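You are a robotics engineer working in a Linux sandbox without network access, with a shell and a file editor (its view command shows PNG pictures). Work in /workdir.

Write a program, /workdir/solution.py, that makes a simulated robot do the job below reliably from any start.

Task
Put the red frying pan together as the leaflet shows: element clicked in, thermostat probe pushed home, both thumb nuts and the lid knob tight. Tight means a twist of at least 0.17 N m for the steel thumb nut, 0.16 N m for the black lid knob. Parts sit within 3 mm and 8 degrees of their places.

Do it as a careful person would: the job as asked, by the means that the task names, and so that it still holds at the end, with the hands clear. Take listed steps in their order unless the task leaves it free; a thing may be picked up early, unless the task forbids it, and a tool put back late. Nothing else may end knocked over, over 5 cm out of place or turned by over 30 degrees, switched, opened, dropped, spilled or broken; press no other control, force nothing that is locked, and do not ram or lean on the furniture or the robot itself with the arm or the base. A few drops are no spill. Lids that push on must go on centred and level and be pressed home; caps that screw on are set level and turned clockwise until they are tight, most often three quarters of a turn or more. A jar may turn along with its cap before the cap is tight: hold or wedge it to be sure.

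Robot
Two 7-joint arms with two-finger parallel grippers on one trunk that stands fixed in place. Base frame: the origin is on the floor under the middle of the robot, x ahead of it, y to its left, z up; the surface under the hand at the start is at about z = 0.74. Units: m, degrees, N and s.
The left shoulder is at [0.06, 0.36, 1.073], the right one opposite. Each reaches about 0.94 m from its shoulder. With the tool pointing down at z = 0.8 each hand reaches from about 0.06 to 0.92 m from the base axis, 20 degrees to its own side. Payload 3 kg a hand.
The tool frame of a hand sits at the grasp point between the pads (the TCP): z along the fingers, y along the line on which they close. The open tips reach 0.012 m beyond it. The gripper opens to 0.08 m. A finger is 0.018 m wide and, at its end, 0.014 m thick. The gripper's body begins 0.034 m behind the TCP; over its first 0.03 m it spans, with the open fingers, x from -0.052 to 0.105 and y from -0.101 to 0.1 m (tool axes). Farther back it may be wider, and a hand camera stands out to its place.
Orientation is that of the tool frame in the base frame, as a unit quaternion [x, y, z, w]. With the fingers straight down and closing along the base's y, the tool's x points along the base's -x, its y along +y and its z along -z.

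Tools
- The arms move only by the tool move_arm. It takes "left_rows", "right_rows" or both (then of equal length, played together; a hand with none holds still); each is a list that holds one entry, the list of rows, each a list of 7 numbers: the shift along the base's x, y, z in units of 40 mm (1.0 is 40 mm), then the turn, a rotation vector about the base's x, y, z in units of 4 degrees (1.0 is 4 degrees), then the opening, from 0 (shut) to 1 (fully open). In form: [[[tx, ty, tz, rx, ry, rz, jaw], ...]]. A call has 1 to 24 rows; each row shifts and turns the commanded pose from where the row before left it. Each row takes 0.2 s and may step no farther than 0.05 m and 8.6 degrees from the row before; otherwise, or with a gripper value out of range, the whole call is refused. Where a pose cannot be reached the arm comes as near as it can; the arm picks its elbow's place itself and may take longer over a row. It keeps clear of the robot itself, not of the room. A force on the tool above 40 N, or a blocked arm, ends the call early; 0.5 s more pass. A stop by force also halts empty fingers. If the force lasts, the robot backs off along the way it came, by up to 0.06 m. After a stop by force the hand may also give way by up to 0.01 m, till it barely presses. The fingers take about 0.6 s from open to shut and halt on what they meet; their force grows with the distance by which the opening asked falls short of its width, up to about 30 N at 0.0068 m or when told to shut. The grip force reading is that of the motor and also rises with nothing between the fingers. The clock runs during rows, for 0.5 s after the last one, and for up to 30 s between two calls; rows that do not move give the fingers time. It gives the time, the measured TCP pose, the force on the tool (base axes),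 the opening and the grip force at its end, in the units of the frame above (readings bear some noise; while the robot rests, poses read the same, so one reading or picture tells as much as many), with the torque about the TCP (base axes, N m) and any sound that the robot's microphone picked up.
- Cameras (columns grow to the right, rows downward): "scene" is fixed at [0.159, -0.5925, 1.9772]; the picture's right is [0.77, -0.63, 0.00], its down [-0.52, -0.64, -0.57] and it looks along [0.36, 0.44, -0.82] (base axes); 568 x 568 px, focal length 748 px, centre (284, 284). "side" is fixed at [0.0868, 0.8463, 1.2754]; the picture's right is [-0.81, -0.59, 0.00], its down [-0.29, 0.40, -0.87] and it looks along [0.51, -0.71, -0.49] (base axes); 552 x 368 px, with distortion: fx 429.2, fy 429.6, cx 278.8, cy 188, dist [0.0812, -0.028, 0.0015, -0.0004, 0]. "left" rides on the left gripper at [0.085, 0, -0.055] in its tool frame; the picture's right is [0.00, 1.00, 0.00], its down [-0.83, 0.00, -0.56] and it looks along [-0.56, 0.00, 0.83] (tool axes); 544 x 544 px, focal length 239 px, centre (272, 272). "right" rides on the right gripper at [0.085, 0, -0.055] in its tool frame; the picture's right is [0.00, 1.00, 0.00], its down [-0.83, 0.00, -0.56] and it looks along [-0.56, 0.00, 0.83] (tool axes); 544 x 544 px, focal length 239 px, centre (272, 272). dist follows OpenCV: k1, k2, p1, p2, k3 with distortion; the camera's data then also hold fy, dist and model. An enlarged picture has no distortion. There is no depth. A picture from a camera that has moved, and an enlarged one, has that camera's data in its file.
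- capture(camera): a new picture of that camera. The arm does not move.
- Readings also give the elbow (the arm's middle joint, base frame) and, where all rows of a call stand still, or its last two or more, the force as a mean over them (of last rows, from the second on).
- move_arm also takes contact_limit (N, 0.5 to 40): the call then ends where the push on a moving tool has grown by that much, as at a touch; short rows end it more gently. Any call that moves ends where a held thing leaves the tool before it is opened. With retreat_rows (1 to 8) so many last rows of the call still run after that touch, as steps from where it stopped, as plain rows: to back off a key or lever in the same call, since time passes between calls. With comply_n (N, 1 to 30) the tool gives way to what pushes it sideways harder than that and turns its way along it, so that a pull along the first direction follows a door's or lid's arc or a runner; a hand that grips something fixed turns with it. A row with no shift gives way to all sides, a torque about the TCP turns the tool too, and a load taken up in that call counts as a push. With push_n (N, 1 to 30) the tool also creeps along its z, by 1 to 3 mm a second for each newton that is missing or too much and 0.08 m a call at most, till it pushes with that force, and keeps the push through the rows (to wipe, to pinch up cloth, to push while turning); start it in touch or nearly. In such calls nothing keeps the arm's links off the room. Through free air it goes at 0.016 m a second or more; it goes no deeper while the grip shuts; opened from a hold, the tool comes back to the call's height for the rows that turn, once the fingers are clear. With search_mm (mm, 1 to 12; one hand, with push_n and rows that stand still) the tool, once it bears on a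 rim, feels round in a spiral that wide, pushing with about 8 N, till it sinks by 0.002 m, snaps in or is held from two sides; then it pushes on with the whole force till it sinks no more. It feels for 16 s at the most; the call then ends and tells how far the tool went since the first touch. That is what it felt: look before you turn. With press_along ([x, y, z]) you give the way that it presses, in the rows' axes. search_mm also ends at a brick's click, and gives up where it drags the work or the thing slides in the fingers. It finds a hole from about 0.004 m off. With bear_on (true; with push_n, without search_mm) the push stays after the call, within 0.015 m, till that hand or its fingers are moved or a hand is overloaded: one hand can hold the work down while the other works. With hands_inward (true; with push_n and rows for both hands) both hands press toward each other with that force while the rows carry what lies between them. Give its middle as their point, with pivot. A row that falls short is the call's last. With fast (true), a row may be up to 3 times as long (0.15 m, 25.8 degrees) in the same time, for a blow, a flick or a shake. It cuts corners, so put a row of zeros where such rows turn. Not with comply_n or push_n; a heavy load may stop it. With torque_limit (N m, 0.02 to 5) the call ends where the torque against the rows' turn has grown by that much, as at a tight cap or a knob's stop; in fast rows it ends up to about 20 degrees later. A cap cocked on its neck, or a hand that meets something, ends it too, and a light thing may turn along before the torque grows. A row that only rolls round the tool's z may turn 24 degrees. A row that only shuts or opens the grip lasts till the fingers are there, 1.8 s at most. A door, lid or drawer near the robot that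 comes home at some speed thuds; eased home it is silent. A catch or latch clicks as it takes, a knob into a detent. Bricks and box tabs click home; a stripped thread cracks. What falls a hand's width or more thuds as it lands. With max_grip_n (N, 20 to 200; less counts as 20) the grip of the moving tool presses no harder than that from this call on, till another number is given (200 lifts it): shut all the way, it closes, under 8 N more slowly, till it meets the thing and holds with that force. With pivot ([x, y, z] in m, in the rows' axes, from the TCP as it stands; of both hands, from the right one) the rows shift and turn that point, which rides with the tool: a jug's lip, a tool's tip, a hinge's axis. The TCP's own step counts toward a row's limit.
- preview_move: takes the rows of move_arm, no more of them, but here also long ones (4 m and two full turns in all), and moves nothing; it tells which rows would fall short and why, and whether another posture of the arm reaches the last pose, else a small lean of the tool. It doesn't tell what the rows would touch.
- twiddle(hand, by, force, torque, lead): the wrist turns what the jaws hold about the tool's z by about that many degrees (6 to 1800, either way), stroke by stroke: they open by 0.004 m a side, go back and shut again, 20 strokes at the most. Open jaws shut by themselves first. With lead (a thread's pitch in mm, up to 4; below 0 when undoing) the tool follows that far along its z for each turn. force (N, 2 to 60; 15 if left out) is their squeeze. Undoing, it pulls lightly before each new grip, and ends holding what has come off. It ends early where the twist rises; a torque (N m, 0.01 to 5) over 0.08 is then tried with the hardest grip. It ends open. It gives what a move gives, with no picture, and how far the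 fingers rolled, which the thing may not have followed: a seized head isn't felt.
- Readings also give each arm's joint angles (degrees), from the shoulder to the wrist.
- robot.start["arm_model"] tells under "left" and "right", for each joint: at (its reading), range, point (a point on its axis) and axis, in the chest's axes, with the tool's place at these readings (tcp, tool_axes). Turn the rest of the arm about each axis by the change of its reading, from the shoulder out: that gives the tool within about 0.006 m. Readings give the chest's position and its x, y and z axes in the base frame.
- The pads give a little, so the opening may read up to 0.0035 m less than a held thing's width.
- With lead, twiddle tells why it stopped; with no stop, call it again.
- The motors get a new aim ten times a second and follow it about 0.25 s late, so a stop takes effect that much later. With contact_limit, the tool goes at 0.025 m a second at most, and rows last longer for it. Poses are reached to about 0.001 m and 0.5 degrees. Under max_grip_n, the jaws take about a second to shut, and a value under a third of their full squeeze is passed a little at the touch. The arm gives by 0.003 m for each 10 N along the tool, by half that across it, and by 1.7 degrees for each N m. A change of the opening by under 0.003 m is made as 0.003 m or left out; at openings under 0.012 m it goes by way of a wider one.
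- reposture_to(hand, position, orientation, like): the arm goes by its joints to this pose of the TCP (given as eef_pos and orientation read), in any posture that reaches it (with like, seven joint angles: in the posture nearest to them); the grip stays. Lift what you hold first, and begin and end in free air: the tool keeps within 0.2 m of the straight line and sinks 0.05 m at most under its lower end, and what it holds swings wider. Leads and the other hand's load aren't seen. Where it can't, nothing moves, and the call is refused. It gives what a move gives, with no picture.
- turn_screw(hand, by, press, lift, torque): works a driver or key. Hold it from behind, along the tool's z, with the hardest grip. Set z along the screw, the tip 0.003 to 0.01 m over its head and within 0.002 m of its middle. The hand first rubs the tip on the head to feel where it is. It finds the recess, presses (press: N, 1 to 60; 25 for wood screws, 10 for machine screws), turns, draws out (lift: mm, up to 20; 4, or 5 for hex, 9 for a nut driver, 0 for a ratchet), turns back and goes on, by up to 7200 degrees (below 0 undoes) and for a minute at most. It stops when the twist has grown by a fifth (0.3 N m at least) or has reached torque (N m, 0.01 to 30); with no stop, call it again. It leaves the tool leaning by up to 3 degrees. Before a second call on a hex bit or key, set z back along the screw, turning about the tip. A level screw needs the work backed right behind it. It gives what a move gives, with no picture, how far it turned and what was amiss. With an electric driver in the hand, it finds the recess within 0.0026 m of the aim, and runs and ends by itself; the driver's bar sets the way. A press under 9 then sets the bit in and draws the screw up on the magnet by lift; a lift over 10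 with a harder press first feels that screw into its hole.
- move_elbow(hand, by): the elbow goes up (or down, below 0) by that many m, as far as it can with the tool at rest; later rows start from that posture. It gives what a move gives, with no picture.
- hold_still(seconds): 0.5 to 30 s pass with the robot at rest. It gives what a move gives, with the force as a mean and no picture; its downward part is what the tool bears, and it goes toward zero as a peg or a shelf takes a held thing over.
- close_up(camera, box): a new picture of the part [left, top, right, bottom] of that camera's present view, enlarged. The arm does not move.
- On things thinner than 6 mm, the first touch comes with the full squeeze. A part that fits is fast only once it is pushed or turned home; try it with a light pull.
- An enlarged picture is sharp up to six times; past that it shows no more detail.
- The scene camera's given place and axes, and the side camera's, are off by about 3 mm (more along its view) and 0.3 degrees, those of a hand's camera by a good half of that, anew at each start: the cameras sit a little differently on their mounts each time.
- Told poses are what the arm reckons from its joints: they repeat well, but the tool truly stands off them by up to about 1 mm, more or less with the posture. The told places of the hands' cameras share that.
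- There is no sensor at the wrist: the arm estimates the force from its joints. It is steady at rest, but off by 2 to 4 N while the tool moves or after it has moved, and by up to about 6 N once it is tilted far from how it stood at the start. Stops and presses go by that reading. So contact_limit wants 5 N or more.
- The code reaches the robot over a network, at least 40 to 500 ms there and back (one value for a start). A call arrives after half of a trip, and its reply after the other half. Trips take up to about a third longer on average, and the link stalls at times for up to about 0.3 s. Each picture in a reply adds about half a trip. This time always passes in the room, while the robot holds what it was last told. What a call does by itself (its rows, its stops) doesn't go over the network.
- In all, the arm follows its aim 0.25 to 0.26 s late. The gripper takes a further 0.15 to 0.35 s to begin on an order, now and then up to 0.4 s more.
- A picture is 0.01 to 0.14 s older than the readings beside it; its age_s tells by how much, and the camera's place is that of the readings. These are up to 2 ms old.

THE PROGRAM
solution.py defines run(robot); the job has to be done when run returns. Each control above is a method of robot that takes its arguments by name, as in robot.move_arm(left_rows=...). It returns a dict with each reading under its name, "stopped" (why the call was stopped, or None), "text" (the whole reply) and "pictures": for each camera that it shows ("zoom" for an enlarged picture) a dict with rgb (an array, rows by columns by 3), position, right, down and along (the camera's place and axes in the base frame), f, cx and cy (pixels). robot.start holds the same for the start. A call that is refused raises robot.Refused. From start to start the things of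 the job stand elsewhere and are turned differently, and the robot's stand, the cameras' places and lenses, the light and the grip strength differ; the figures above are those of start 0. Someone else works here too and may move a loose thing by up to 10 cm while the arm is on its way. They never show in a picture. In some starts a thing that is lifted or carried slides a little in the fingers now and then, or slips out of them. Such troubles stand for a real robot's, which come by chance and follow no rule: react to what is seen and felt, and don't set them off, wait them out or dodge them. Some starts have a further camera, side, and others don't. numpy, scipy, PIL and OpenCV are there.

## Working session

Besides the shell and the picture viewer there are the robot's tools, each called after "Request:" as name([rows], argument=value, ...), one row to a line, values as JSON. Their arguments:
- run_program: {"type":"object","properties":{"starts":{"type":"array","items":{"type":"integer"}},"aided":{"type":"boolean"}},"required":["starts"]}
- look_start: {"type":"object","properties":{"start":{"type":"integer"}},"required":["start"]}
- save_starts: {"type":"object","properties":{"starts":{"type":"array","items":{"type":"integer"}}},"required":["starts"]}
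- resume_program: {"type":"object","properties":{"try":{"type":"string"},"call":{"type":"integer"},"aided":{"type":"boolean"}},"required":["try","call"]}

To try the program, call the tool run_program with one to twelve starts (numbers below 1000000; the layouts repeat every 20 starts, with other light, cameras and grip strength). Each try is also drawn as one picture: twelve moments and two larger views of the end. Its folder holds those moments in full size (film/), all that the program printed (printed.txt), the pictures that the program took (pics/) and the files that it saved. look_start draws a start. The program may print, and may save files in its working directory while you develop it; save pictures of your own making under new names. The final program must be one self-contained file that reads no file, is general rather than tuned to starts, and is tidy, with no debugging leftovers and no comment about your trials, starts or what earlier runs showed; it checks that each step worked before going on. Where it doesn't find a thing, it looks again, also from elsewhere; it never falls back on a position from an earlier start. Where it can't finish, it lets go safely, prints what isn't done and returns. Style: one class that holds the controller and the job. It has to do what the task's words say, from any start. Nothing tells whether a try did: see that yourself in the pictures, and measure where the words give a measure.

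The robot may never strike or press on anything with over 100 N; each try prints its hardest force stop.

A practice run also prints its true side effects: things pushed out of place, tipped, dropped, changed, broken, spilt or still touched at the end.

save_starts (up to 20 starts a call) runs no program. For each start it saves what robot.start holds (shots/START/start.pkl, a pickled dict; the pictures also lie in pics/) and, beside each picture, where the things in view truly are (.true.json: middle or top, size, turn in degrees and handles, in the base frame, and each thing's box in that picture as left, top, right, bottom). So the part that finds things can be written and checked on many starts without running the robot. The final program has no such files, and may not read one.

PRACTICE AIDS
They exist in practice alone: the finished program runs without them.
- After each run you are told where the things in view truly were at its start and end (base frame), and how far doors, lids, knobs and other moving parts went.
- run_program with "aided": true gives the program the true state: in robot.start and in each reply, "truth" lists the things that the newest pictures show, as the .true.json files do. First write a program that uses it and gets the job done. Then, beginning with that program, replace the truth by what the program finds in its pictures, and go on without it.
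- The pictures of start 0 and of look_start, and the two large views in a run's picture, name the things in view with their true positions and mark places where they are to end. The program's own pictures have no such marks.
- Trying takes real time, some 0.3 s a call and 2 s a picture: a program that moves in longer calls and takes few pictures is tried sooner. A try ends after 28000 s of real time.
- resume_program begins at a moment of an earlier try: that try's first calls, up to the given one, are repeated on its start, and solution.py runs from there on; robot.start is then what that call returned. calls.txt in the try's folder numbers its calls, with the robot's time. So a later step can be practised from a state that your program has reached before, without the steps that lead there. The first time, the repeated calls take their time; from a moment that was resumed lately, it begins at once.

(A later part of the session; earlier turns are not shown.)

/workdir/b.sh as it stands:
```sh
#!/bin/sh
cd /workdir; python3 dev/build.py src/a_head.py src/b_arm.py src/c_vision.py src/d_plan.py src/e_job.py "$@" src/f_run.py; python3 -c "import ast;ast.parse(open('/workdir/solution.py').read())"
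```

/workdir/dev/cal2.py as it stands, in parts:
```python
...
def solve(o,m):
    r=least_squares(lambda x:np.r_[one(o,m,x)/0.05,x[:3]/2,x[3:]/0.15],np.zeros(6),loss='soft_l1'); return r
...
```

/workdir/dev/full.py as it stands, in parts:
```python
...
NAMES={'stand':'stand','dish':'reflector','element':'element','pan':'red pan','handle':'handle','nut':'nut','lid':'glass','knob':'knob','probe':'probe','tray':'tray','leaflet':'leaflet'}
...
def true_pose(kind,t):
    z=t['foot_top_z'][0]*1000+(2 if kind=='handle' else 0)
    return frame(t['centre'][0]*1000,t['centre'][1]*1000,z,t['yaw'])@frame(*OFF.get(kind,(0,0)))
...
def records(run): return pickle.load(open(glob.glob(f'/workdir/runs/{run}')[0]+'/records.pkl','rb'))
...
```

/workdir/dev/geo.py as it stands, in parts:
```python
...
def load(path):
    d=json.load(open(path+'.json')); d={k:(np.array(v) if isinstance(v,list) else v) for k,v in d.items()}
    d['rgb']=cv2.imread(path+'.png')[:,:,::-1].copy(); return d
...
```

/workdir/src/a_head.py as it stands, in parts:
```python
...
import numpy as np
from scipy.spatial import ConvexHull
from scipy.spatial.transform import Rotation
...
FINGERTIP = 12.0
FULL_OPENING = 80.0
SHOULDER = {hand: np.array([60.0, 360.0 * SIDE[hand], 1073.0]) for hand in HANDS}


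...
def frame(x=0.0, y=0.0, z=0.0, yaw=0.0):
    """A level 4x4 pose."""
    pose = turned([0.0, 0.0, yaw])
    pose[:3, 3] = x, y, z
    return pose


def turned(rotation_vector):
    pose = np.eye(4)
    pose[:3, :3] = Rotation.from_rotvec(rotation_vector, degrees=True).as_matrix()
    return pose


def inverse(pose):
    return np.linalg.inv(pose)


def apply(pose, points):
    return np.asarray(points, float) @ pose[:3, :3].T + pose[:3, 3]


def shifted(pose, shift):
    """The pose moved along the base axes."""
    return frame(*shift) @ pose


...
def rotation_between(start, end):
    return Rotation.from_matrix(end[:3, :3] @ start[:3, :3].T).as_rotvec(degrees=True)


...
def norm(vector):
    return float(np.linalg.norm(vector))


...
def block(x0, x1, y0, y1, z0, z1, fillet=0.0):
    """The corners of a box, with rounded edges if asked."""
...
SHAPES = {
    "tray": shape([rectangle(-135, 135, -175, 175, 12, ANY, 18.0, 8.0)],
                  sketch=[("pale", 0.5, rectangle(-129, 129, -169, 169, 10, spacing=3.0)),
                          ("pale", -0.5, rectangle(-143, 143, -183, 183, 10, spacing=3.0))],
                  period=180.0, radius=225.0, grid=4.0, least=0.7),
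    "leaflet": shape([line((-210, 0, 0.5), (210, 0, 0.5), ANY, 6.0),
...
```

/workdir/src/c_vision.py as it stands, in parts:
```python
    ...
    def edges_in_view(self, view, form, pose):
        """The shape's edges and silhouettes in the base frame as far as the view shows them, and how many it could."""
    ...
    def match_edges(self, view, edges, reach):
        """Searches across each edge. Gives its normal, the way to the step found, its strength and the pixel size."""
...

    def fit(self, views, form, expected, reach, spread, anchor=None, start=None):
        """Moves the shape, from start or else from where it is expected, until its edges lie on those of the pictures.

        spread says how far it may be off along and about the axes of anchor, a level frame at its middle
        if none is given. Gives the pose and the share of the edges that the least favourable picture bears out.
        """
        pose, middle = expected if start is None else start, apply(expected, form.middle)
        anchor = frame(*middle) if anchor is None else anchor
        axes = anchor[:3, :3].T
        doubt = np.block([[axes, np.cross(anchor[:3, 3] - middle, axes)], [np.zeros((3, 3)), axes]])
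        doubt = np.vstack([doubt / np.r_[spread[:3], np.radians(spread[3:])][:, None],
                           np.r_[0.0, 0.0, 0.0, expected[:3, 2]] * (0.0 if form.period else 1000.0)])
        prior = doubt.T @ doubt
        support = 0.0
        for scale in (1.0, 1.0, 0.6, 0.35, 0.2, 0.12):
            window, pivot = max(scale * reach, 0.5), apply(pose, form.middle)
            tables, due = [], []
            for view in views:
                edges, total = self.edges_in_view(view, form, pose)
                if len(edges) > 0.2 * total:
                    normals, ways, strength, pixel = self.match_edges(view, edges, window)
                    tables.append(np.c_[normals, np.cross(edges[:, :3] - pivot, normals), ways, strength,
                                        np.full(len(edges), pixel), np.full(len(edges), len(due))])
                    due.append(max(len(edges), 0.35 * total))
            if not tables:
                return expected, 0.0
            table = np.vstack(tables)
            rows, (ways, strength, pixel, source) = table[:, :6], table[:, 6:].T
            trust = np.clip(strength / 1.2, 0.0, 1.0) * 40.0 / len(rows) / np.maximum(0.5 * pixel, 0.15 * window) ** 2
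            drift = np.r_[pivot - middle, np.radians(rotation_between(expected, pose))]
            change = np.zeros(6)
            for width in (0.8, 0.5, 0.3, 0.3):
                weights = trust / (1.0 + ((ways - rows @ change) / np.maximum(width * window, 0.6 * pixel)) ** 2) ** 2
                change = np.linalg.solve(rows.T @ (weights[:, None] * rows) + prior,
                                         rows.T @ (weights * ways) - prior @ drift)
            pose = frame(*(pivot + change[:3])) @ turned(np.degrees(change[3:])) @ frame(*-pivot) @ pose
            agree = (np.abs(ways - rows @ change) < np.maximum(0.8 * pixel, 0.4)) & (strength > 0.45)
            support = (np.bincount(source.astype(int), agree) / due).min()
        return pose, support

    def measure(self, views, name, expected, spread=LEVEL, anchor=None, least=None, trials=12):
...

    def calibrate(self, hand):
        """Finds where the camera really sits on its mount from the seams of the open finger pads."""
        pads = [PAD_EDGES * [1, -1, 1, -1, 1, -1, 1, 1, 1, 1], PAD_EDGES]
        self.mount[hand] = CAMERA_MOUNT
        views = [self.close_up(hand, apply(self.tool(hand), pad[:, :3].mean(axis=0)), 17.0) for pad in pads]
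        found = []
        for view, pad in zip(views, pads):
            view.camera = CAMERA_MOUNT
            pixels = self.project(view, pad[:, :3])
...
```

```bash
cd /workdir; cp -r src /tmp/src_037; python3 - <<'E'
import re
p='src/c_vision.py'; s=open(p).read()
a=s.index('    def fit(self, views'); b=s.index('    def calibrate(self')
s=s[:a]+'''    def fit(self, views, form, expected, reach, spread, anchor=None, start=None):
        """Moves the shape, from start or else from where it is expected, until its edges lie on those of the pictures.

        spread says how far it may be off along and about the axes of anchor, a level frame at its middle
        if none is given. The arm isn't exact, so each view but the last may see it a little shifted.
        Gives the pose and the share of the edges that the least favourable picture bears out.
        """
        pose, middle = expected if start is None else start, apply(expected, form.middle)
        anchor = frame(*middle) if anchor is None else anchor
        axes = anchor[:3, :3].T
        doubt = np.block([[axes, np.cross(anchor[:3, 3] - middle, axes)], [np.zeros((3, 3)), axes]])
        doubt = np.vstack([doubt / np.r_[spread[:3], np.radians(spread[3:])][:, None],
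                           np.r_[0.0, 0.0, 0.0, expected[:3, 2]] * (0.0 if form.period else 1000.0)])
        slips = np.zeros((len(views), 3))
        prior = block_diag(doubt.T @ doubt, np.diag(np.repeat([*[ARM_ERROR] * (len(views) - 1), 0.01], 3) ** -2.0))
        support = 0.0
        for window in (reach, *np.geomspace(reach, 0.5, 2 + int(2.0 * np.log(2.0 * reach)))):
            pivot, tables, due = apply(pose, form.middle), [], []
            for view, slip, own in zip(views, slips, np.eye(len(views))):
                edges, total = self.edges_in_view(view, form, shifted(pose, slip))
                if len(edges) > 0.2 * total:
                    normals, ways, strength, pixel = self.match_edges(view, edges, window)
                    tables.append(np.c_[normals, np.cross(edges[:, :3] - pivot, normals), np.kron(own, normals), ways,
                                        strength, np.full(len(edges), pixel), np.full(len(edges), len(due))])
                    due.append(max(len(edges), 0.35 * total))
            if not tables:
                return expected, 0.0
            table = np.vstack(tables)
            rows, (ways, strength, pixel, source) = table[:, :-4], table[:, -4:].T
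            trust = np.clip(strength / 1.2, 0.0, 1.0) * 40.0 / len(rows) / np.maximum(0.5 * pixel, 0.15 * window) ** 2
            drift = np.r_[pivot - middle, np.radians(rotation_between(expected, pose)), slips.ravel()]
            change = np.zeros(len(drift))
            for width in (0.8, 0.5, 0.3, 0.3):
                weights = trust / (1.0 + ((ways - rows @ change) / np.maximum(width * window, 0.6 * pixel)) ** 2) ** 2
                change = np.linalg.solve(rows.T @ (weights[:, None] * rows) + prior,
                                         rows.T @ (weights * ways) - prior @ drift)
            pose = frame(*(pivot + change[:3])) @ turned(np.degrees(change[3:6])) @ frame(*-pivot) @ pose
            slips += change[6:].reshape(-1, 3)
            agree = (np.abs(ways - rows @ change) < np.maximum(0.8 * pixel, 0.4)) & (strength > 0.45)
            support = (np.bincount(source.astype(int), agree) / due).min()
        return pose, support

    def best_fit(self, views, name, expected, spread, anchor=None, trials=20):
        """The best of several fits that start at poses about the expected one, and its support."""
        form, best, most = SHAPES[name], expected, 0.0
        anchor = frame(*apply(expected, form.middle)) if anchor is None else anchor
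        for trial in range(trials):
            draw = self.chance.normal(0.0, np.minimum(spread, (3.5, 3.5, 6.0, 10.0, 10.0, 2.0))) * (trial > 0)
            start = anchor @ frame(*draw[:3]) @ turned(draw[3:]) @ inverse(anchor) @ expected
            for reach in (5.0, 2.0):
                start, support = self.fit(views, form, expected, reach, spread, anchor, start)
            if support > most:
                best, most = start, support
            if most > max(0.88 - 0.02 * trial, form.least + 0.1):
                break
        return best, most

'''+s[b:]
open(p,'w').write(s)
p='src/a_head.py'; s=open(p).read()
s=s.replace("from scipy.spatial import ConvexHull","from scipy.linalg import block_diag\nfrom scipy.spatial import ConvexHull")
s=s.replace("FULL_OPENING = 80.0\n","FULL_OPENING = 80.0\nARM_ERROR = 0.6\n")
open(p,'w').write(s)
E
cd dev; time python3 t_reg.py '037_*' /tmp/reg_new.pkl; python3 - <<'E'
import pickle,numpy as np
for a,b in zip(pickle.load(open('/tmp/reg_old.pkl','rb')),pickle.load(open('/tmp/reg_new.pkl','rb'))):
    if b[3]<.72 and b[2]!='stand' or (a[3]>0 and np.linalg.norm((a[6]-b[6])[:2,3])>.8): print(a[0][-2:],a[1],a[2],round(a[3],2),round(b[3],2),np.round((a[6]-b[6])[:3,3],1))
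E
```

```text
stand    n 16 sup med 0.75 low [0.07, 0.62, 0.68, 0.69, 0.71] t 2.41 xy 1.31 z 1.48+-0.50
socket   n 30 sup med 1.00 low [0.23, 0.24, 0.94, 0.95, 0.98] t 0.18 
dish     n 26 sup med 0.91 low [0.32, 0.33, 0.33, 0.34, 0.77] t 0.98 xy 0.97 z 0.22+-0.43
element  n 30 sup med 0.98 low [0.05, 0.05, 0.9, 0.96, 0.96] t 0.51 xy 0.86 z 0.39+-0.39
pan      n 18 sup med 0.88 low [0.82, 0.83, 0.84, 0.84, 0.85] t 0.61 xy 1.22 z -0.40+-0.30
rim      n  3 sup med 0.89 low [0.88, 0.89, 0.91] t 0.29 
lug      n 12 sup med 0.86 low [0.65, 0.8, 0.8, 0.81, 0.83] t 0.37 
stud     n  9 sup med 0.91 low [0.0, 0.67, 0.82, 0.83, 0.91] t 0.18 
handle   n 67 sup med 0.93 low [0.14, 0.19, 0.25, 0.84, 0.86] t 0.25 xy 1.43 z -0.14+-0.69
nut      n 41 sup med 0.96 low [0.0, 0.76, 0.86, 0.87, 0.89] t 0.15 xy 0.90 z 0.10+-0.63
lid      n  9 sup med 0.90 low [0.77, 0.8, 0.86, 0.89, 0.9] t 0.49 xy 0.81 z 0.08+-0.32
knob     n  8 sup med 0.91 low [0.83, 0.85, 0.86, 0.86, 0.97] t 0.17 xy 0.93 z 0.32+-0.71
50 38 socket 1.0 1.0 [-0.9  0.1  1.4]
51 87 dish 0 0.33 [-0.4 -0.2  0.2]
51 94 socket 1.0 1.0 [-0.7  0.6  1.3]
51 98 dish 0 0.32 [-0.3 -0.1  0.2]
51 105 socket 1.0 1.0 [-1.   0.7  1.8]
51 109 dish 0 0.34 [-0.2 -0.1 -0. ]
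51 116 socket 1.0 1.0 [-0.7  0.6  1.3]
51 120 dish 0 0.33 [-0.3 -0.1  0.1]
53 58 element 0 0.05 [ 5.   4.  -2.4]
53 145 lug 0.79 0.81 [ 2.8 -1.1  1.2]
53 169 stud 0.68 0.67 [ 0.4 -0.2 -0.7]
53 221 stud 0.77 0.82 [-0.   1.1 -1.2]
53 326 knob 0.82 0.85 [-0.3  0.9  0.8]
56 27 nut 1.0 1.0 [-0.3  0.9  0.9]
56 68 socket 1.0 1.0 [-0.7  0.5  1.2]
56 72 element 0 0.05 [ 0.7  6.1 -1.3]
56 79 socket 1.0 1.0 [-0.8  0.5  1.4]
56 183 lug 0.73 0.83 [ 1.2 -0.5  1.7]
56 208 stud 0.89 0.92 [ 0.1  1.2 -1.8]
56 435 knob 0.84 0.86 [-0.2  0.8  0.7]
57 46 socket 0 0.23 [10.7  4.9 -1.3]
57 130 lug 0.78 0.9 [-0.8  0.5  1.4]
58 40 nut 0.99 0.94 [-0.2 -0.9  0.5]
58 55 nut 1.0 1.0 [ 0.1 -0.9  0.8]
58 234 stud 0.88 0.91 [ 0.2  1.1 -1.3]
58 262 stud 0 0.0 [0. 0. 0.]
58 269 handle 0 0.19 [-1.8  0.1  0.8]
58 276 handle 0 0.25 [ 0.4  8.2 -1.7]
58 283 handle 0 0.14 [ 1.9 -4.2  7.2]
60 140 lug 0.67 0.65 [-0.5 -0.2  1.6]
60 166 stud 0.9 0.94 [ 0.4  0.9 -1.6]
60 220 stud 0.86 0.83 [-0.6  0.7 -1.3]
60 224 nut 0.76 0.91 [-0.5 -0.8  0.5]
67 27 socket 0 0.24 [1.1 2.7 1.9]
68 44 nut 0 0.0 [0. 0. 0.]
68 163 handle 0.87 0.9 [-0.1  0.9  0.7]
real	2m19.165s
user	2m17.816s
sys	0m0.649s
```

```bash
cd /workdir; python3 - <<'E'
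p='src/c_vision.py'; s=open(p).read()
old=s[s.index("        slips = np.zeros((len(views), 3))"):s.index("        support = 0.0\n        for window")]
s=s.replace(old,'''        slips, blocks = np.zeros((len(views), 3)), [doubt.T @ doubt]
        for view in views:
            ray = (view.camera[:3, 3] - middle) * 0.3 / form.radius * (len(views) > 1)
            blocks.append(inverse(np.outer(ray, ray) + np.eye(3) * (0.01 if view is views[-1] else ARM_ERROR) ** 2))
        prior = block_diag(*blocks)
''')
s=s.replace("""if none is given. The arm isn't exact, so each view but the last may see it a little shifted.
""","""if none is given. Of several views each may see it a little nearer or farther and, as the arm isn't
        exact, each but the last a little to the side.
""")
open(p,'w').write(s)
E
cat > dev/t_cmp.py <<'E'
from full import *
D=[pickle.load(open(f,'rb')) for f in sys.argv[1:]]
R={}
for name,kind in (('socket','stand'),('lug','pan'),('stud','pan'),('nut','nut'),('knob','knob'),('element','element'),('handle','handle')):
    for d in D:
        E=[]
        for run,n,nm,sup,e,t,p in d:
            if nm!=name or sup<.6: continue
            if run not in R: R[run]=records(run)
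            r=[r for r in R[run] if r['n']==n and r['what']=='measure' and r['name']==name][0]
            T=[true_pose(kind,x) for x in r['views'][-1]['truth'] if NAMES[kind] in x['name']]
            if not T: continue
            if name=='stud': T=[T[0]@frame(k*112,0,56) for k in(1,-1)]
            if name=='lug': T=[T[0]@frame(yaw=k) for k in(0,180)]
            m=SHAPES[name].middle; e=min((apply(p,m)-apply(q,m) for q in T),key=norm); E.append(e)
        E=np.array(E); print(f"{name:8s} n{len(E)} xy rms {np.sqrt((E[:,:2]**2).sum(1).mean()):.2f} mean {E.mean(0).round(2).tolist()} z sd {E[:,2].std():.2f}")
E
cd dev; python3 t_reg.py '037_*' /tmp/reg_new2.pkl | cut -c1-75; python3 t_cmp.py /tmp/reg_old.pkl /tmp/reg_new.pkl /tmp/reg_new2.pkl
```

```text
stand    n 16 sup med 0.75 low [0.1, 0.62, 0.68, 0.69, 0.71] t 2.29 xy 1.32
socket   n 30 sup med 1.00 low [0.22, 0.26, 0.94, 0.96, 0.99] t 0.17 
dish     n 26 sup med 0.91 low [0.33, 0.33, 0.34, 0.35, 0.77] t 0.87 xy 0.9
element  n 30 sup med 0.98 low [0.05, 0.05, 0.9, 0.95, 0.96] t 0.50 xy 0.86
pan      n 18 sup med 0.88 low [0.83, 0.84, 0.84, 0.84, 0.86] t 0.62 xy 1.2
rim      n  3 sup med 0.89 low [0.88, 0.89, 0.92] t 0.25 
lug      n 12 sup med 0.85 low [0.74, 0.8, 0.81, 0.81, 0.82] t 0.31 
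stud     n  9 sup med 0.91 low [0.0, 0.79, 0.88, 0.91, 0.91] t 0.11 
handle   n 67 sup med 0.93 low [0.22, 0.23, 0.25, 0.83, 0.86] t 0.25 xy 1.4
nut      n 41 sup med 0.96 low [0.0, 0.8, 0.81, 0.83, 0.83] t 0.17 xy 0.90 
lid      n  9 sup med 0.90 low [0.77, 0.81, 0.86, 0.89, 0.9] t 0.45 xy 0.82
knob     n  8 sup med 0.91 low [0.83, 0.85, 0.86, 0.86, 0.96] t 0.17 xy 0.7
socket   n28 xy rms 1.55 mean [0.77, 0.02, 0.42] z sd 0.37
socket   n28 xy rms 1.93 mean [1.08, -0.29, -0.61] z sd 0.50
socket   n28 xy rms 1.65 mean [0.87, -0.08, 0.18] z sd 0.28
lug      n12 xy rms 1.04 mean [0.03, -0.21, -0.34] z sd 0.65
lug      n12 xy rms 1.31 mean [0.05, -0.06, -0.76] z sd 1.14
lug      n12 xy rms 1.04 mean [-0.01, -0.12, -0.52] z sd 0.59
stud     n8 xy rms 0.62 mean [-0.12, -0.28, 0.04] z sd 0.95
stud     n8 xy rms 1.33 mean [-0.13, -0.86, 1.2] z sd 0.99
stud     n8 xy rms 1.08 mean [-0.12, -0.47, 0.78] z sd 0.61
nut      n39 xy rms 0.84 mean [-0.11, -0.05, 0.59] z sd 0.58
nut      n40 xy rms 0.90 mean [-0.0, 0.06, 0.1] z sd 0.63
nut      n40 xy rms 0.90 mean [-0.11, -0.02, 0.51] z sd 0.53
knob     n6 xy rms 0.81 mean [-0.17, -0.03, 0.67] z sd 0.66
knob     n8 xy rms 0.93 mean [0.1, -0.12, 0.32] z sd 0.71
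knob     n8 xy rms 0.79 mean [0.01, -0.06, 0.74] z sd 0.58
element  n28 xy rms 0.83 mean [-0.13, -0.08, 0.55] z sd 0.37
element  n28 xy rms 0.85 mean [-0.06, -0.18, 0.39] z sd 0.39
element  n28 xy rms 0.85 mean [-0.09, -0.14, 0.49] z sd 0.35
handle   n64 xy rms 1.35 mean [-0.74, -0.01, 0.75] z sd 1.39
handle   n64 xy rms 1.39 mean [-0.74, -0.07, 0.64] z sd 1.41
handle   n64 xy rms 1.38 mean [-0.74, -0.04, 0.7] z sd 1.41
```

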